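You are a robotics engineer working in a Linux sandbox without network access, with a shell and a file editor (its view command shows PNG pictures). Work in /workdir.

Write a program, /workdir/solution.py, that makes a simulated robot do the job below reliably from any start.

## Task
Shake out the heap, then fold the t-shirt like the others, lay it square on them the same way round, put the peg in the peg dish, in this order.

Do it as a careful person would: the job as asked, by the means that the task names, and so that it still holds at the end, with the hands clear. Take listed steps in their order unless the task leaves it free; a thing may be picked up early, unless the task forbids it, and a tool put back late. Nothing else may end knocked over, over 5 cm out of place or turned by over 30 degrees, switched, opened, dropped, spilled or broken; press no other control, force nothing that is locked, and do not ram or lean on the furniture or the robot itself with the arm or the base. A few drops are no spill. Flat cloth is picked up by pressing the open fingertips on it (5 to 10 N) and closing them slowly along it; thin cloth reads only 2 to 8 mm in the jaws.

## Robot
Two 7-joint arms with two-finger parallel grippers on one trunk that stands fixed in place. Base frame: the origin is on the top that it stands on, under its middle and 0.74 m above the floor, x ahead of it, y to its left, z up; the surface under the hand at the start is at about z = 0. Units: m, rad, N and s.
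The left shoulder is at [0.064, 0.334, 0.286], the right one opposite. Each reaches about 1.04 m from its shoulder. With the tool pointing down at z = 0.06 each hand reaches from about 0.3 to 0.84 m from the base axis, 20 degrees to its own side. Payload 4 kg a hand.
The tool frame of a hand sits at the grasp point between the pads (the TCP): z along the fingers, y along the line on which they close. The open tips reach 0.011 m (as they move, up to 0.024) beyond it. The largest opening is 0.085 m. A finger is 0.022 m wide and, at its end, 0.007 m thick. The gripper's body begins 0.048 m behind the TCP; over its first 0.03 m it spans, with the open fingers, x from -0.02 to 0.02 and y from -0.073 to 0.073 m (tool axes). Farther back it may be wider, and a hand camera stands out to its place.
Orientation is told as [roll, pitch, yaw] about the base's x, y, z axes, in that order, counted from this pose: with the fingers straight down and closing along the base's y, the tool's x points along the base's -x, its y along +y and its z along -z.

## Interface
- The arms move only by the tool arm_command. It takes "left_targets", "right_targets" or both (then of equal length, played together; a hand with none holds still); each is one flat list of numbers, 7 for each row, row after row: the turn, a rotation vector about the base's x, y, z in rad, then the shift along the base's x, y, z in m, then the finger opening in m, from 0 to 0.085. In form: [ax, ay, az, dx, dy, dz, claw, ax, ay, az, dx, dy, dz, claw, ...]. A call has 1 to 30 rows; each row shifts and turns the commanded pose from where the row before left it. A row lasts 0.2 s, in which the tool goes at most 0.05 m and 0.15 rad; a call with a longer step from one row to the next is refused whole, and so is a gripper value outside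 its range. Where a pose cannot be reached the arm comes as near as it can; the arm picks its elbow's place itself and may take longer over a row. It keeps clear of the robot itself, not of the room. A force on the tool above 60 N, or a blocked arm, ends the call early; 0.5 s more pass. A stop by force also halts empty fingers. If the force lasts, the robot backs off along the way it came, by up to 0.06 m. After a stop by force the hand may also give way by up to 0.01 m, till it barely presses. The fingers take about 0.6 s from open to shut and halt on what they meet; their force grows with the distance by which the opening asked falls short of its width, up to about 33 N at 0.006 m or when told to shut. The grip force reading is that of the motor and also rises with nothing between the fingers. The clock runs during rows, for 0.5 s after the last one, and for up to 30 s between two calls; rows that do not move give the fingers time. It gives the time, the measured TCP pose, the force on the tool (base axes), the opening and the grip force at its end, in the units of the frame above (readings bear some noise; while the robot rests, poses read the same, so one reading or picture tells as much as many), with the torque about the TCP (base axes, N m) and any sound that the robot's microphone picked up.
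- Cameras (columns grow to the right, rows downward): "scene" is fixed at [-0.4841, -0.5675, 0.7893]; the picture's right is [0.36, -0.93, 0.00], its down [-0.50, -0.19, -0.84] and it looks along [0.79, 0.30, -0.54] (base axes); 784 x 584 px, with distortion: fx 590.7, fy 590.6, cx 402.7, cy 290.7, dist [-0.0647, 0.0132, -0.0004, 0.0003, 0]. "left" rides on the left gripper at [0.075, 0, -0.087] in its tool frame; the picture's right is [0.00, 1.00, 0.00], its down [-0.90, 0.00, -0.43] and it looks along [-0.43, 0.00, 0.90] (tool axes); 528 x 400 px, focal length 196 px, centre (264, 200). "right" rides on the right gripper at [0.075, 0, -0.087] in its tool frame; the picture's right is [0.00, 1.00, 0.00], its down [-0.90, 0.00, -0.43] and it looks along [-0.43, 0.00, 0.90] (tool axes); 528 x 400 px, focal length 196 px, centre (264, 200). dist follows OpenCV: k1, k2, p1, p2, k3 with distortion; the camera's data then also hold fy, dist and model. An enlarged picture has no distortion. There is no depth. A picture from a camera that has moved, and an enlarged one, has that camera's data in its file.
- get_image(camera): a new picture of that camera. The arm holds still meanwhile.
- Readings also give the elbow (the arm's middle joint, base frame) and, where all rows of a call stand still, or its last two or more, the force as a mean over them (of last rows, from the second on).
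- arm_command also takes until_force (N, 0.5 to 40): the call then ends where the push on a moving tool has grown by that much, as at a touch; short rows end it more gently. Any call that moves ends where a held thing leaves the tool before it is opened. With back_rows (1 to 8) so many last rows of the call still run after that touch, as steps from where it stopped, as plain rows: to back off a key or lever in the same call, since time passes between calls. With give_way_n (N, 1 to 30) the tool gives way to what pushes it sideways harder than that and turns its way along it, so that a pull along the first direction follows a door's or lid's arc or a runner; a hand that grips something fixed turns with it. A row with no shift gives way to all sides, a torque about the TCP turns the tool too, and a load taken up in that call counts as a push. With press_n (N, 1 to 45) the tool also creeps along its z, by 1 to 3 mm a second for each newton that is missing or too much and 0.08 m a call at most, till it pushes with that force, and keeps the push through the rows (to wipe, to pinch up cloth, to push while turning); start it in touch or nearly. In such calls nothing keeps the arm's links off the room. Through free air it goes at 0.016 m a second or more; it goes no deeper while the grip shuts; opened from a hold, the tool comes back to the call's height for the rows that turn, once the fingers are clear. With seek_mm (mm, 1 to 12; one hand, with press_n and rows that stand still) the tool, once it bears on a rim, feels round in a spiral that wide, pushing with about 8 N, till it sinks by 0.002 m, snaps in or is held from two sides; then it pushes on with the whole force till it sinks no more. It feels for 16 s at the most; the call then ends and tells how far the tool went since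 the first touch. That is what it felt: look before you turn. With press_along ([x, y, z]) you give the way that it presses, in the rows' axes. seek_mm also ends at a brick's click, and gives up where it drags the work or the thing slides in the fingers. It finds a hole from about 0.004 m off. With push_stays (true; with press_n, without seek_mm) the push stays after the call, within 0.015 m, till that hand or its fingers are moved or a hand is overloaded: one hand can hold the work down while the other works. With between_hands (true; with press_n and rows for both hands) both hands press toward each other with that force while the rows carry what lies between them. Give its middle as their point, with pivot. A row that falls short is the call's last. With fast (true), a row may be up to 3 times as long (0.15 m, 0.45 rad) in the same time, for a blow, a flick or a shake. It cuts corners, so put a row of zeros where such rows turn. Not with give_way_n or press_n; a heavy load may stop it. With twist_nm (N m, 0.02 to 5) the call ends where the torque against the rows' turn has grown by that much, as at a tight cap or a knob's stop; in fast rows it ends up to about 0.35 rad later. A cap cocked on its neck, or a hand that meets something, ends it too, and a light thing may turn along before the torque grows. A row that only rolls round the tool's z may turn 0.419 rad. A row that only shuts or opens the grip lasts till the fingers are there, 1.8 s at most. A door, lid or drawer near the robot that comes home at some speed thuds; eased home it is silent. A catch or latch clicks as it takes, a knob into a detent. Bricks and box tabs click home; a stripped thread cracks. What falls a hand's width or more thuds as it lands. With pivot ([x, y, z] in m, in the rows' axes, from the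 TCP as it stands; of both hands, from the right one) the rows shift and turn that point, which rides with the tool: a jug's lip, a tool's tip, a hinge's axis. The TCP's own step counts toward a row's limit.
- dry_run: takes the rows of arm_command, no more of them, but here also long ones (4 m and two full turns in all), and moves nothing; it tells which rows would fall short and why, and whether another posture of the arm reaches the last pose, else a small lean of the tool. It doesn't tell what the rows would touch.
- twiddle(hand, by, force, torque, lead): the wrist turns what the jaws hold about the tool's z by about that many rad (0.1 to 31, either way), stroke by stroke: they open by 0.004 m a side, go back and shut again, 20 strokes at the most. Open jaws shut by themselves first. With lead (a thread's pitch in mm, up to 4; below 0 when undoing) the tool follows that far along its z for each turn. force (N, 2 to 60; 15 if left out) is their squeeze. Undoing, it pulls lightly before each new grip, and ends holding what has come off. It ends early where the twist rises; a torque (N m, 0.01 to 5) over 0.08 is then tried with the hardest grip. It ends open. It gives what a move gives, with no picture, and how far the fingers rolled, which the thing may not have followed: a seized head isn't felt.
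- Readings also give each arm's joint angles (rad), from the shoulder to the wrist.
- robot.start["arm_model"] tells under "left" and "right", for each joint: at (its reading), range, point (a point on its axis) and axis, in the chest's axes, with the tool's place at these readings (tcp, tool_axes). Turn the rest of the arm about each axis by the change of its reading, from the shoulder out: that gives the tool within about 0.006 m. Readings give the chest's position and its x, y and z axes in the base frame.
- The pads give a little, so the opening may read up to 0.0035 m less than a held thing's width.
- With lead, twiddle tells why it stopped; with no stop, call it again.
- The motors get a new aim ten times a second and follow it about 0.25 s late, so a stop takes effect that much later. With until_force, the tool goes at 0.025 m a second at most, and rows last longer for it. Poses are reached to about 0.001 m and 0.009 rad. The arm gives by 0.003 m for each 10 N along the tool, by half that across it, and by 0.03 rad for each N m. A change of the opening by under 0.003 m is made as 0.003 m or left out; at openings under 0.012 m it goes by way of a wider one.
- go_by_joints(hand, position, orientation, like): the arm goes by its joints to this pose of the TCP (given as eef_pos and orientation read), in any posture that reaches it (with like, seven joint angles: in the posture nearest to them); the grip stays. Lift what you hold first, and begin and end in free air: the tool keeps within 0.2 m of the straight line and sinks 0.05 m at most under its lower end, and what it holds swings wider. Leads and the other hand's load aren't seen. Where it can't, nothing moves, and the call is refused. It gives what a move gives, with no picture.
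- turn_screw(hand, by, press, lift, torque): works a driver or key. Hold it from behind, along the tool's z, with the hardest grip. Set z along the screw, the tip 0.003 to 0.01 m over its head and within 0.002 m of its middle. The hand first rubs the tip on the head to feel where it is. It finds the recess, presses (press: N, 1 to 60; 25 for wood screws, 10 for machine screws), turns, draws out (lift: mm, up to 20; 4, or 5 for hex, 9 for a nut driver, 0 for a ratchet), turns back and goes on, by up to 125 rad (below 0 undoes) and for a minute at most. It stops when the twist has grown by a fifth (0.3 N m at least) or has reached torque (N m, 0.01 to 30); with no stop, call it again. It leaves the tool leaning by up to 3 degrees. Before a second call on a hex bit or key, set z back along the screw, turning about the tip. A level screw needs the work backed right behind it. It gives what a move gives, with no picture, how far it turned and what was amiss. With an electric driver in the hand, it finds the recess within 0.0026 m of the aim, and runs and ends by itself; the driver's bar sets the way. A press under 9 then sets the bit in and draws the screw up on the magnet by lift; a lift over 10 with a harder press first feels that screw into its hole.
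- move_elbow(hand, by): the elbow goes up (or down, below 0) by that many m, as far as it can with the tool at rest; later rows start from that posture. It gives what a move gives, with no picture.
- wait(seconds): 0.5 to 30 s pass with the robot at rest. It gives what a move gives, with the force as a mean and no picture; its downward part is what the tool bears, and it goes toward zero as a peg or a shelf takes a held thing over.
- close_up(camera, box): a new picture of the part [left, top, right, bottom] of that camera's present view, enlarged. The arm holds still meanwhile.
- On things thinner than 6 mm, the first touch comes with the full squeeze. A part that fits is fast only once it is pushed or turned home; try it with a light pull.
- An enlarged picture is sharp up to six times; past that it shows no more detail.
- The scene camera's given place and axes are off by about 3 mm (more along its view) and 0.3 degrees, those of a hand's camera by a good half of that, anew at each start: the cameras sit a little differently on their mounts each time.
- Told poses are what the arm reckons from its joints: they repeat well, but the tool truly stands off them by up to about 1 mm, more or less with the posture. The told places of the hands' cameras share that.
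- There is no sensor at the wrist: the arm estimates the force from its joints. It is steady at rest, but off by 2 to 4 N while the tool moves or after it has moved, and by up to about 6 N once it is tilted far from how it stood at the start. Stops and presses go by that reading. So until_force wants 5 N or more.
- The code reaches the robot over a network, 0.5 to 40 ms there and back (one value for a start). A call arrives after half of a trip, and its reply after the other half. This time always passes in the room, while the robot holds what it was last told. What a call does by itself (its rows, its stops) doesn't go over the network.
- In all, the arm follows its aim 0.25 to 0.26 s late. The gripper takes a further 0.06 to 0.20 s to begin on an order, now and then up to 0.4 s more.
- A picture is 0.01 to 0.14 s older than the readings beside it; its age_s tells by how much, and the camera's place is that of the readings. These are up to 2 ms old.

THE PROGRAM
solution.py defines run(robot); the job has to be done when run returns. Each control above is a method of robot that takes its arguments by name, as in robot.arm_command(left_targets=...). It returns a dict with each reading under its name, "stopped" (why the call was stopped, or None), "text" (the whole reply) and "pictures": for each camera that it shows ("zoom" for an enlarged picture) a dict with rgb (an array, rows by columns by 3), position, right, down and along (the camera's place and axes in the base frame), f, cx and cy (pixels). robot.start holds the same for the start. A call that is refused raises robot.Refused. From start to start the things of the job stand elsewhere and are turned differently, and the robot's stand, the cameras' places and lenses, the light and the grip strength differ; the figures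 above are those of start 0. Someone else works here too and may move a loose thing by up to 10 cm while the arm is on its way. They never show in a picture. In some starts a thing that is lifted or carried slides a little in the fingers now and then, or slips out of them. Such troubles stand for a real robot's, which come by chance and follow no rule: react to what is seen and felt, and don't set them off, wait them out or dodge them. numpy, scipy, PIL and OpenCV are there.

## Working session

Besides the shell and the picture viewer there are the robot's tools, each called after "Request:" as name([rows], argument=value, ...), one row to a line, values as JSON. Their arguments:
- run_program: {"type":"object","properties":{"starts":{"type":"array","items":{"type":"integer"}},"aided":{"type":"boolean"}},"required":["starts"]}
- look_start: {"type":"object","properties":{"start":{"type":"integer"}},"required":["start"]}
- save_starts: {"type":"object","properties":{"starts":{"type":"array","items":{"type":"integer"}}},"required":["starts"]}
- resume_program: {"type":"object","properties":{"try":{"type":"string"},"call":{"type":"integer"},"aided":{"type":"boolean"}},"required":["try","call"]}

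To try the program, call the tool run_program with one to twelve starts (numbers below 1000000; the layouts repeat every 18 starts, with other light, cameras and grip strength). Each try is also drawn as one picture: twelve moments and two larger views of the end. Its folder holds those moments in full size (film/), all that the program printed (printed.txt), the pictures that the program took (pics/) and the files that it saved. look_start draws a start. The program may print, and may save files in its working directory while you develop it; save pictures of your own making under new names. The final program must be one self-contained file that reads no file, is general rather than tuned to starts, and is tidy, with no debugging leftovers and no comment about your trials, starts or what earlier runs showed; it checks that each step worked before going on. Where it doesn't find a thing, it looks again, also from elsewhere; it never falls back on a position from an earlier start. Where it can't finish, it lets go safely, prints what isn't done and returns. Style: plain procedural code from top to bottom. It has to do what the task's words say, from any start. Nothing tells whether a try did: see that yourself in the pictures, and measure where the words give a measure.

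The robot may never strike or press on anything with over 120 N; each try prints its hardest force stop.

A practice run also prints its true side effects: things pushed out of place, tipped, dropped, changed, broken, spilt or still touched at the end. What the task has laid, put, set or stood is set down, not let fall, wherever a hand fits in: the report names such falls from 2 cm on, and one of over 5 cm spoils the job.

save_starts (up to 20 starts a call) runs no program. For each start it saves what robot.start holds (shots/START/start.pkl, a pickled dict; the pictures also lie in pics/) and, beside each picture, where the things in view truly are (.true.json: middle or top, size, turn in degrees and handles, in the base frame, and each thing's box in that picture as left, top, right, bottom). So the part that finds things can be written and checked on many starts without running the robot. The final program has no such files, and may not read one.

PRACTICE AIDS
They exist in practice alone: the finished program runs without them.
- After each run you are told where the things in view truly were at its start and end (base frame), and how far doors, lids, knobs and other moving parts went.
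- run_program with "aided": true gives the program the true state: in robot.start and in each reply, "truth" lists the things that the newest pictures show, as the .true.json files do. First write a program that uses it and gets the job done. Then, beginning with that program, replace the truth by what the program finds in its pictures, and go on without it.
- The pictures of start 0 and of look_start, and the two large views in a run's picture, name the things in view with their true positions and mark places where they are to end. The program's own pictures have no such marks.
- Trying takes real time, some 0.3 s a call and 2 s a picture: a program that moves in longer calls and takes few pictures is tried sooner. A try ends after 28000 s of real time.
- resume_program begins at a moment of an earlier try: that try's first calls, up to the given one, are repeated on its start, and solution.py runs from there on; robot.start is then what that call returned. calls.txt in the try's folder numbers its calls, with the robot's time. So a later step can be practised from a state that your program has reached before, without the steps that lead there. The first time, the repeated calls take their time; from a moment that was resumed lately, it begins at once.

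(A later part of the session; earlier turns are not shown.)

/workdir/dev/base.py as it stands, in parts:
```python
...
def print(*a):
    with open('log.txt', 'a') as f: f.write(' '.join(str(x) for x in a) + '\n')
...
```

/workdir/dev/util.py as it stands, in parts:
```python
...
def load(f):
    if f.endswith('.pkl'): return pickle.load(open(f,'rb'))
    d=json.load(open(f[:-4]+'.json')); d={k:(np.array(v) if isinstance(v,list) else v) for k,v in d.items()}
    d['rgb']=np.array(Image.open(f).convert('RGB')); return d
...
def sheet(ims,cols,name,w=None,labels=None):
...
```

```bash
cd /workdir/dev; for s in 12 6 30; do echo == $s; sed -e 's/F=.*q=/q=/' -e 's/stop=None//' -e 's/hand out of reach, approached as far as the arm can//' ../runs/006_start$s/log.txt | cut -c1-190 | tail -n +7 | head -$([ $s = 12 ] && echo 70 || echo 26); done
```

```text
== 12
[15s t=7.7 #3] b  
     l [ 0.381 -0.534  0.45   0.19  -1.119  1.743] q=[1.222, 0.93, 0.37, 0.522, -0.834, 0.682, 0.588] 
     r [ 0.381 -0.785  0.451  0.147 -0.088  2.623] q=[-1.325, 0.67, -1.045, 0.665, 0.607, 1.84, 0.166]
[19s t=10.4 #4] x0.25  
     l [ 0.25  -0.535  0.419  0.002 -1.398  1.573] q=[0.84, 0.988, -0.997, 1.126, -0.785, -0.147, 1.55] 
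     r [ 0.25  -0.785  0.419  0.005  0.001  2.093] q=[-1.581, 0.586, -0.939, 0.887, 0.476, 1.847, -0.178]
[22s t=11.9 #5] x0.15  
     l [ 0.15  -0.535  0.42  -0.473 -1.306  1.219] q=[0.908, 0.984, -0.883, 1.023, -0.775, 0.274, 1.538] 
     r [ 0.15  -0.785  0.42   0.     0.     2.094] q=[-1.859, 0.518, -0.977, 1.005, 0.436, 1.806, 0.007]
[23s t=13.0 #6] x0.1  
     l [ 0.1   -0.534  0.42  -0.699 -1.215  1.051] q=[0.958, 1.028, -0.869, 0.92, -0.726, 0.471, 1.515] 
     r [ 0.1   -0.785  0.419 -0.001  0.002  2.094] q=[-1.983, 0.497, -0.972, 1.035, 0.415, 1.791, 0.12]
[27s t=14.1 #7] x0.05  
     l [ 0.053 -0.535  0.42  -0.879 -1.081  0.886] q=[1.047, 1.077, -0.822, 0.75, -0.663, 0.688, 1.452] 
     r [ 0.05  -0.785  0.421 -0.001  0.002  2.094] q=[-2.101, 0.499, -0.993, 1.037, 0.424, 1.796, 0.222]
     !! left  row 3 (row 3: the arm would meet the other arm; short by 0.004 m and 0.017 rad)
[29s #8] pic scene back
[33s t=16.8 #9] fw  
     l [ 0.3   -0.535  0.42  -0.003 -1.229  1.573] q=[1.031, 0.862, -0.372, 0.876, -0.555, 0.33, 0.892] 
     r [ 0.301 -0.785  0.42   0.154 -0.09   2.623] q=[-1.656, 0.562, -1.087, 1.005, 0.464, 1.644, 0.251]
[38s t=18.9 #10] down  
     l [ 0.251 -0.536  0.101  0.088 -0.959  1.656] q=[1.182, 1.159, -0.283, 1.059, -0.541, -0.003, 0.864] 
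     r [ 0.249 -0.785  0.1    0.152 -0.087  2.613] q=[-1.806, 0.806, -0.908, 1.768, 0.749, 0.787, 0.063]
[40s #11] pic scene down
[45s t=22.3 #12] up  
     l [ 0.449 -0.534  0.449  0.219 -1.281  1.738] q=[0.977, 0.99, -0.225, 0.553, -0.576, 0.435, 0.803] 
     r [ 0.449 -0.785  0.45   0.154 -0.085  2.623] q=[-1.052, 0.77, -0.878, 0.37, 0.632, 1.932, 0.187]
[49s t=24.1 #13] swing3  
     l [ 0.1   -0.535  0.45  -0.691 -1.215  1.055] q=[0.997, 0.976, -0.785, 0.864, -0.738, 0.524, 1.435] 
     r [ 0.099 -0.784  0.45   0.085 -0.152  2.094] q=[-2.157, 0.379, -1.026, 1.115, 0.298, 1.639, 0.194]
[54s t=27.2 #14] up  
     l [ 0.45  -0.535  0.45   0.218 -1.291  1.739] q=[0.97, 0.995, -0.251, 0.55, -0.564, 0.424, 0.806] 
     r [ 0.45  -0.786  0.452  0.154 -0.089  2.617] q=[-1.044, 0.775, -0.881, 0.353, 0.646, 1.939, 0.183]
[58s t=29.8 #15] swing4  
     l [ 0.102 -0.535  0.45  -0.697 -1.21   1.055] q=[0.993, 0.984, -0.791, 0.85, -0.721, 0.539, 1.417] 
     r [ 0.103 -0.785  0.448  0.084 -0.149  2.096] q=[-2.142, 0.382, -1.021, 1.115, 0.304, 1.637, 0.185]
left hand would fall short: row 1 (row 1: the arm would meet the other arm; short by 0.161 m and 0.0 rad; no clear posture reaches the last pose from here)
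[63s t=33.0 #16] up  
     l [ 0.447 -0.535  0.45   0.22  -1.286  1.737] q=[0.976, 0.99, -0.25, 0.557, -0.545, 0.421, 0.791] 
     r [ 0.451 -0.785  0.45   0.148 -0.086  2.613] q=[-1.031, 0.78, -0.873, 0.339, 0.648, 1.951, 0.185]
[69s t=37.3 #17] view  
     l [ 0.252  0.101  0.5    0.232 -0.27   2.267] q=[1.002, -0.264, 0.077, 1.517, 0.042, 1.531, -0.042] 
     r [ 0.298 -0.654  0.35   0.005 -0.002  3.143] q=[-1.714, 0.415, -1.162, 1.452, 0.379, 1.515, 0.565]
[72s #18] pic right pile
[73s #19] pic right pilezoom
[81s t=41.4 #20] side  
     r [ 0.42  -0.435  0.15  -0.554 -0.676  0.871] q=[0.162, 0.801, 0.019, 1.59, 0.532, 1.485, -2.669]
[82s #21] pic right pileside
== 6
[13s t=7.4 #3] b  
     l [ 0.381 -0.45   0.45   0.202 -1.115  1.746] q=[1.161, 0.665, 0.185, 1.026, -0.923, 0.496, 0.922] 
     r [ 0.379 -0.701  0.45   0.157 -0.086  2.614] q=[-1.372, 0.421, -0.855, 1.011, 0.298, 1.653, 0.119]
[18s t=9.4 #4] x0.25  
     l [ 0.25  -0.45   0.421 -0.254 -1.368  1.387] q=[0.792, 0.738, -0.56, 1.36, -1.709, 0.414, 2.217] 
     r [ 0.25  -0.699  0.42   0.     0.     2.1  ] q=[-1.574, 0.319, -0.724, 1.19, 0.211, 1.705, -0.138]
[22s t=11.7 #5] x0.15  
     l [ 0.15  -0.451  0.418 -0.7   -1.216  1.052] q=[0.86, 0.806, -0.545, 1.239, -1.349, 0.684, 1.944] 
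     r [ 0.15  -0.701  0.419 -0.002 -0.001  2.093] q=[-1.826, 0.215, -0.646, 1.302, 0.131, 1.669, 0.155]
[25s t=13.6 #6] x0.1  
     l [ 0.104 -0.45   0.421 -0.88  -1.087  0.888] q=[0.922, 0.846, -0.518, 1.129, -1.22, 0.826, 1.836] 
     r [ 0.101 -0.7    0.42  -0.002 -0.001  2.093] q=[-1.977, 0.187, -0.651, 1.326, 0.115, 1.663, 0.297]
     !! left  row 3 (row 3: the arm would meet the other arm; short by 0.005 m and 0.017 rad)
[28s #7] pic scene back
[34s t=16.7 #8] fw  
     l [ 0.299 -0.45   0.419  0.001 -1.218  1.573] q=[0.963, 0.648, -0.281, 1.264, -1.223, 0.307, 1.506] 
     r [ 0.299 -0.701  0.42   0.151 -0.087  2.616] q=[-1.646, 0.281, -0.826, 1.274, 0.148, 1.508, 0.335]
[40s t=20.3 #9] down  
     l [ 0.251 -0.45   0.1    0.084 -0.956  1.658] q=[0.782, 1.255, -0.988, 1.431, -0.836, -0.456, 1.682] 
     r [ 0.249 -0.699  0.1    0.153 -0.085  2.623] q=[-1.621, 0.555, -0.609, 2.04, 0.429, 0.52, 0.229]
[42s #10] pic scene down
[46s t=23.0 #11] up  
     l [ 0.45  -0.45   0.45   0.225 -1.287  1.745] q=[0.848, 0.759, -0.25, 1.033, -1.171, 0.328, 1.422] 
     r [ 0.451 -0.7    0.45   0.154 -0.089  2.616] q=[-1.087, 0.525, -0.698, 0.808, 0.339, 1.719, 0.047]
[49s t=24.5 #12] swing3  
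     l [ 0.125 -0.45   0.45  -0.626 -1.226  1.102] q=[0.883, 0.728, -0.593, 1.267, -1.297, 0.559, 1.838] 
== 30
[11s t=7.3 #3] b  
     l [ 0.38  -0.535  0.45   0.2   -1.12   1.744] q=[1.189, 0.922, 0.204, 0.525, -0.644, 0.641, 0.531] 
     r [ 0.38  -0.786  0.45   0.155 -0.082  2.617] q=[-1.328, 0.663, -1.014, 0.668, 0.572, 1.829, 0.173]
[15s t=9.0 #4] x0.25  
     l [ 0.25  -0.535  0.421  0.003 -1.133  1.568] q=[1.278, 0.796, 0.054, 0.862, -0.744, 0.476, 0.798] 
     r [ 0.251 -0.784  0.42   0.128 -0.229  2.095] q=[-1.85, 0.394, -1.047, 1.229, 0.387, 1.442, -0.162]
[17s t=10.3 #5] x0.15  
     l [ 0.15  -0.535  0.42  -0.393 -1.064  1.222] q=[1.206, 0.859, -0.176, 0.757, -0.78, 0.7, 1.054] 
     r [ 0.15  -0.785  0.42   0.13  -0.229  2.098] q=[-2.194, 0.335, -1.105, 1.307, 0.276, 1.412, 0.101]
[19s t=11.2 #6] x0.1  
     l [ 0.1   -0.535  0.419 -0.56  -0.98   1.048] q=[1.229, 0.929, -0.218, 0.618, -0.757, 0.857, 1.094] 
     r [ 0.1   -0.785  0.42   0.135 -0.228  2.093] q=[-2.354, 0.339, -1.143, 1.318, 0.248, 1.415, 0.22]
[21s t=12.1 #7] x0.05  
     l [ 0.05  -0.535  0.42  -0.734 -0.872  0.871] q=[1.269, 1.045, -0.251, 0.377, -0.742, 1.063, 1.098] 
     r [ 0.05  -0.785  0.42   0.132 -0.22   2.092] q=[-2.452, 0.354, -1.127, 1.295, 0.232, 1.443, 0.339]
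[23s t=13.8 #8] x0.0  
     l [ 0.024 -0.534  0.42  -0.807 -0.803  0.783] q=[1.325, 1.175, -0.14, 0.073, -0.819, 1.25, 1.021] 
     r [ 0.001 -0.785  0.42   0.122 -0.23   2.095] q=[-2.56, 0.38, -1.152, 1.279, 0.248, 1.452, 0.435]
     !! left  row 2 (row 2: joint 4 at its end (1 is at the shoulder); short by 0.024 m and 0.087 rad)
[26s #9] pic scene back
[31s t=17.0 #10] fw  
     l [ 0.299 -0.535  0.421 -0.008 -1.218  1.568] q=[1.126, 0.838, -0.119, 0.867, -0.878, 0.412, 1.051] 
     r [ 0.301 -0.786  0.42   0.149 -0.083  2.62 ] q=[-1.649, 0.572, -1.093, 0.991, 0.475, 1.66, 0.246]
[35s t=19.9 #11] down  
     l [ 0.251 -0.534  0.1    0.09  -0.958  1.66 ] q=[1.178, 1.161, -0.293, 1.066, -0.946, -0.014, 1.272] 
     r [ 0.249 -0.785  0.1    0.157 -0.088  2.621] q=[-1.808, 0.801, -0.901, 1.773, 0.74, 0.777, 0.079]
```

```bash
cd /workdir; ls; cat dev/base.py; cat dev/util.py; cat mk.sh; ls runs runs/006_start12
```

```text
dev
mk.sh
pics
runs
shots
solution.py
start0
v
import time, pickle, os, re
import numpy as np, cv2
from scipy.spatial.transform import Rotation as Rot
np.set_printoptions(precision=3, suppress=True, linewidth=200)
PI = np.pi
S = {}
HANDS = ('left', 'right')
BASE = {'left': np.array([0.06, 0.33]), 'right': np.array([0.06, -0.33])}
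def print(*a):
    with open('log.txt', 'a') as f: f.write(' '.join(str(x) for x in a) + '\n')
def turn_of(q): return Rot.from_rotvec([q[4], -q[3], 0]) * Rot.from_rotvec([0, 0, q[5]])
def measured(h, near):
    r = S['last']; R = Rot.from_euler('xyz', r[h + '_orientation'])
    z = R.apply([0, 0, -1]); t = np.arccos(np.clip(-z[2], -1, 1)); n = np.hypot(z[0], z[1])
    lean = z[:2] / n * t if n > 1e-9 else np.zeros(2)
    yaw = (Rot.from_rotvec([lean[1], -lean[0], 0]).inv() * R).as_rotvec()[2]
    yaw += 2 * PI * np.round((near - yaw) / (2 * PI))
    return np.r_[r[h + '_eef_pos'], lean, yaw]
def begin(robot):
    S['robot'] = robot; S['last'] = robot.start; S['n'] = 0; S['t0'] = time.time()
    S['start'] = int(re.findall(r'start(\d+)', os.getcwd())[0]) if 'start' in os.getcwd() else -1
    for h in HANDS:
        w = robot.start[h + '_grip_width']
        S[h] = np.r_[measured(h, 2.4), w if w > 0.015 else 0]
        S[h][6] = min(S[h][6], 0.085)
def report(tag=''):
    r = S['last']
    print(f"[{time.time()-S['t0']:.0f}s t={r['t']:.1f} #{S['n']}] {tag} stop={r['stopped']}", *[f"\n     {h[0]} {S[h][:6]} F={r[h+'_wrist_force']} w={r[h+'_grip_width']} f={r[h+'_finger_force']} q={r[h+'_joint angles']}" for h in S.get('moved', HANDS)])
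    for k, v in r.items():
        if k not in ('stopped', 'text', 't', 'truth', 'pictures') and not k.startswith(('left_', 'right_', 'chest')) and 'allow a turn' not in k: print('     !!', k, v)
def truth(r=None, show=True):
    r = r or S['last']
    for t in (r.get('truth') or []):
        if isinstance(t, dict) and 'lies_open' in t:
            if show: print('     T', {k: v for k, v in t.items() if k not in ('box', 'name', 'corners')})
            S['T'] = t
            return t
def W(p=None, lean=None, yaw=None, g=None, d=None, az=None, tilt=None, roll=None, z=None):
    return dict(p=p, lean=lean, yaw=yaw, g=g, d=d, az=az, tilt=tilt, roll=roll, z=z)
def resolve(q, w):
    q = q.copy()
    if w is None: return q
    if w['p'] is not None: q[:len(w['p'])] = w['p']
    if w['z'] is not None: q[2] = w['z']
    if w['d'] is not None: q[:3] += w['d']
    if w['lean'] is not None: q[3:5] = w['lean']
    if w['az'] is not None:
        q[3:5] = np.radians(w['tilt'] or 0) * np.array([np.cos(np.radians(w['az'])), np.sin(np.radians(w['az']))]); q[5] = PI + np.radians(w['az'] + (w['roll'] or 0))
    if w['yaw'] is not None: q[5] = w['yaw']
    if w['g'] is not None: q[6] = w['g']
    return q
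def L(left=None, right=None, v=None, n=1): return (left, right, v, n)
def go(*legs, v=0.045, tag='', fast=False, **kw):
    hands = [h for i, h in enumerate(HANDS) if any(l[i] is not None for l in legs)]
    q = {h: S[h].copy() for h in hands}; rows = {h: [] for h in hands}; path = {h: [] for h in hands}
    for leg in legs:
        e = {h: resolve(q[h], leg[HANDS.index(h)]) for h in hands}
        vv = leg[2] or v; ww = min(0.42 if fast else 0.14, max(0.14, vv * 3.2))
        N = leg[3]
        for h in hands:
            d = e[h] - q[h]
            N = max(N, int(np.ceil(np.linalg.norm(d[:3]) / vv - 1e-6)), int(np.ceil(np.linalg.norm(d[3:6]) / ww - 1e-6)))
        while True:
            new = {h: [] for h in hands}
            for h in hands:
                for i in range(N):
                    a = q[h] + (e[h] - q[h]) * i / N; b = q[h] + (e[h] - q[h]) * (i + 1) / N
                    new[h].append(np.r_[(turn_of(b[3 - 3:]) * turn_of(a).inv()).as_rotvec(), b[:3] - a[:3], b[6]])
            if max(np.linalg.norm(r[:3]) for h in hands for r in new[h]) <= ww * 1.05: break
            N += 1
        for h in hands:
            rows[h] += new[h]; path[h] += [q[h] + (e[h] - q[h]) * (i + 1) / N for i in range(N)]
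        q = e
    if fast: kw['fast'] = True
    n = len(rows[hands[0]])
    for i in range(0, n, 30):
        S['last'] = S['robot'].arm_command(**{h + '_targets': [float(x) for r in rows[h][i:i + 30] for x in r] for h in hands}, **kw); S['n'] += 1
        for h in hands:
            e = path[h][min(i + 29, n - 1)]
            S[h] = np.r_[measured(h, e[5]), e[6]]
        if S['last']['stopped'] or any('out of reach' in k for k in S['last']): break
    S['moved'] = hands
    report(tag)
    return S['last']
def pic(cam, name='', box=None):
    if box is None: r = S['robot'].get_image(camera=cam); p = r['pictures'][cam]
    else: r = S['robot'].close_up(camera=cam, box=box); p = r['pictures']['zoom']
    S['n'] += 1
    print(f"[{time.time()-S['t0']:.0f}s #{S['n']}] pic {cam} {name}")
    t = truth(r)
    pickle.dump(dict(p, truth=t, poses={h: S[h].copy() for h in HANDS}), open(f"p{S['n']:03d}_{name}_{cam}.pkl", 'wb'))
    return p
def wait(s):
    S['last'] = S['robot'].wait(seconds=s); S['n'] += 1; S['moved'] = HANDS; report('wait')
def one(h, w, **kw): return L(**{h: w}, **kw)

def azim(h, p): return np.degrees(np.arctan2(p[1] - BASE[h][1], p[0] - BASE[h][0]))
def natural_tilt(h, p, j6=0.7):
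    best = None
    r = np.hypot(*(np.array(p[:2]) - BASE[h]))
    for t in np.arange(-40, 130, 2.0):
        wr, wz = r - 0.31 * np.sin(np.radians(t)), p[2] + 0.31 * np.cos(np.radians(t)) - 0.286
        d = np.hypot(wr, wz)
        if d < 0.265 or d > 0.725: continue
        fore = np.arctan2(wr, wz) + np.arccos((d * d + 0.3143 ** 2 - 0.4208 ** 2) / (2 * d * 0.3143))
        e = abs(PI - np.radians(t) - fore - j6)
        if best is None or e < best[0]: best = (e, t)
    return best[1] if best else 90
def nat(h, p, j6=0.7, daz=0, **kw): return W(p, az=azim(h, p) + daz, tilt=natural_tilt(h, p, j6), **kw)
def axis_of(q): return turn_of(q).apply([0, 0, -1])
def other(h): return 'left' if h == 'right' else 'right'
def both(h, wh, wo, **kw): return L(**{h: wh, other(h): wo}, **kw)
def shut(h, n=4): return [one(h, W(d=[0, 0, 0.0003], g=0)), one(h, W(d=[0, 0, 0.0012]), n=n)]
import pickle, numpy as np, cv2, json, glob, os
from PIL import Image
def load(f):
    if f.endswith('.pkl'): return pickle.load(open(f,'rb'))
    d=json.load(open(f[:-4]+'.json')); d={k:(np.array(v) if isinstance(v,list) else v) for k,v in d.items()}
    d['rgb']=np.array(Image.open(f).convert('RGB')); return d
def proj(p,P):
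    d=np.asarray(P,float)-p['position']; z=d@p['along']; x=d@p['right']/z; y=d@p['down']/z
    if 'dist' in p:
        k1,k2,p1,p2,k3=p['dist']; r=x*x+y*y; s=1+k1*r+k2*r*r+k3*r**3
        x,y=x*s+2*p1*x*y+p2*(r+2*x*x),y*s+p1*(r+2*y*y)+2*p2*x*y
    u=p['f']*x+p['cx']; v=p.get('fy',p['f'])*y+p['cy']
    return np.where(z>0,u,-1e4),np.where(z>0,v,-1e4)
def ray(p,u,v):
    x=(u-p['cx'])/p['f']; y=(v-p['cy'])/p.get('fy',p['f'])
    if 'dist' in p:
        x,y=cv2.undistortPoints(np.array([[[x,y]]],float),np.eye(3),np.array(p['dist'],float))[0,0]
    return p['along']+x*p['right']+y*p['down']
def onz(p,u,v,z=0):
    r=ray(p,u,v); return p['position']+r*(z-p['position'][2])/r[2]
def tri(obs):
    A=np.zeros((3,3));b=np.zeros(3)
    for p,u,v in obs:
        r=ray(p,u,v);r/=np.linalg.norm(r);M=np.eye(3)-np.outer(r,r);A+=M;b+=M@p['position']
    return np.linalg.solve(A,b)
def top(p,z=0,x=(-0.25,0.8),y=(-0.95,0.6),res=0.002,grid=True):
    X,Y=np.meshgrid(np.arange(x[1],x[0],-res),np.arange(y[1],y[0],-res),indexing='ij')
    u,v=proj(p,np.stack([X,Y,np.full_like(X,z)],-1))
    im=cv2.remap(p['rgb'],(u-0.5).astype('f4'),(v-0.5).astype('f4'),cv2.INTER_LINEAR)
    if grid:
        for gx in np.arange(np.ceil(x[0]*10)/10,x[1],0.1):
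            r=int(round((x[1]-gx)/res)); im[r:r+1,::3]=(255,255,0); cv2.putText(im,f'{gx:.1f}',(0,r),0,0.35,(255,0,0))
        for gy in np.arange(np.ceil(y[0]*10)/10,y[1],0.1):
            c=int(round((y[1]-gy)/res)); im[::3,c:c+1]=(255,255,0); cv2.putText(im,f'{gy:.1f}',(c,10),0,0.35,(255,0,0))
    return im
def sheet(ims,cols,name,w=None,labels=None):
    ims=[np.array(Image.open(i).convert('RGB')) if isinstance(i,str) else i for i in ims]
    if w: ims=[cv2.resize(i,(w,int(i.shape[0]*w/i.shape[1])),interpolation=cv2.INTER_AREA) for i in ims]
    W=max(i.shape[1] for i in ims);H=max(i.shape[0] for i in ims)
    out=np.zeros((H*((len(ims)+cols-1)//cols),W*cols,3),'u1')
    for k,i in enumerate(ims):
        out[k//cols*H:k//cols*H+i.shape[0],k%cols*W:k%cols*W+i.shape[1]]=i
        if labels: cv2.putText(out,str(labels[k]),(k%cols*W+4,k//cols*H+16),0,0.5,(255,255,0),1)
    Image.fromarray(out).save(name)
#!/bin/bash
cat "$@" > /workdir/solution.py
runs:
002_start6
003_start6
004_start0
004_start1
004_start12
004_start6
005_start1
005_start19
005_start24
005_start37
005_start42
005_start6
006_start12
006_start30
006_start6

runs/006_start12:
calls.txt
film
film.png
log.txt
p008_back_scene.pkl
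p011_down_scene.pkl
p018_pile_right.pkl
p019_pilezoom_right.pkl
p021_pileside_right.pkl
pics
printed.txt
solution.py
```

View /workdir/start0/pics/000_scene.png

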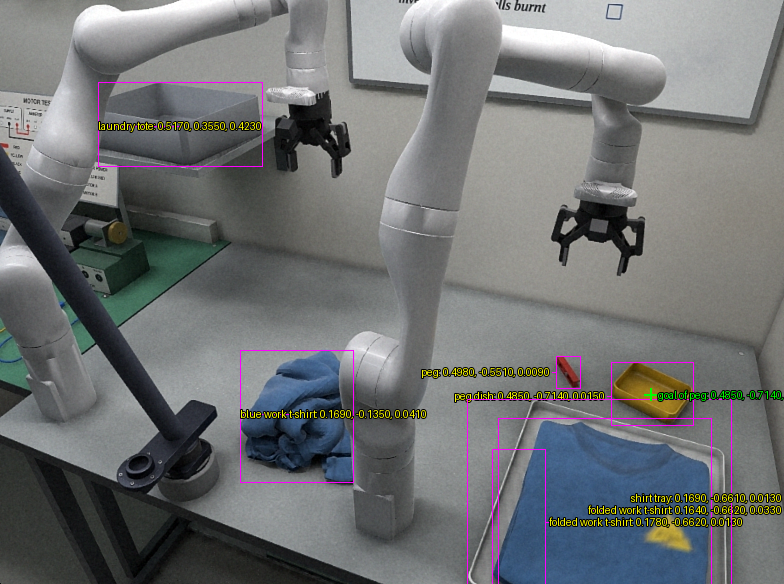

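```bash
cd /workdir; cat > /tmp/a.py <<'E'
import sys; sys.path.insert(0,'dev')
from util import *
ims=[]
for s in (12,6,30):
    for f in sorted(glob.glob(f'runs/006_start{s}/p*pile*')):
        p=load(f); ims.append(p['rgb']); print(f,p['rgb'].shape,p['position'])
sheet(ims,3,'v/a.png',w=528)
E
python /tmp/a.py
```

```text
runs/006_start12/p018_pile_right.pkl (400, 528, 3) [ 0.3732 -0.6556  0.4385]
runs/006_start12/p019_pilezoom_right.pkl (400, 528, 3) [ 0.3732 -0.6556  0.4385]
runs/006_start12/p021_pileside_right.pkl (400, 528, 3) [ 0.4316 -0.4209  0.2637]
runs/006_start6/p017_pile_right.pkl (400, 528, 3) [ 0.3771 -0.5698  0.4365]
runs/006_start6/p018_pilezoom_right.pkl (400, 528, 3) [ 0.3771 -0.5698  0.4365]
runs/006_start6/p020_pileside_right.pkl (400, 528, 3) [ 0.4304 -0.3336  0.265 ]
runs/006_start30/p019_pile_right.pkl (400, 528, 3) [ 0.3786 -0.6547  0.4361]
runs/006_start30/p020_pilezoom_right.pkl (400, 528, 3) [ 0.3787 -0.6547  0.4361]
runs/006_start30/p022_pileside_right.pkl (400, 528, 3) [ 0.4324 -0.4201  0.2638]
```

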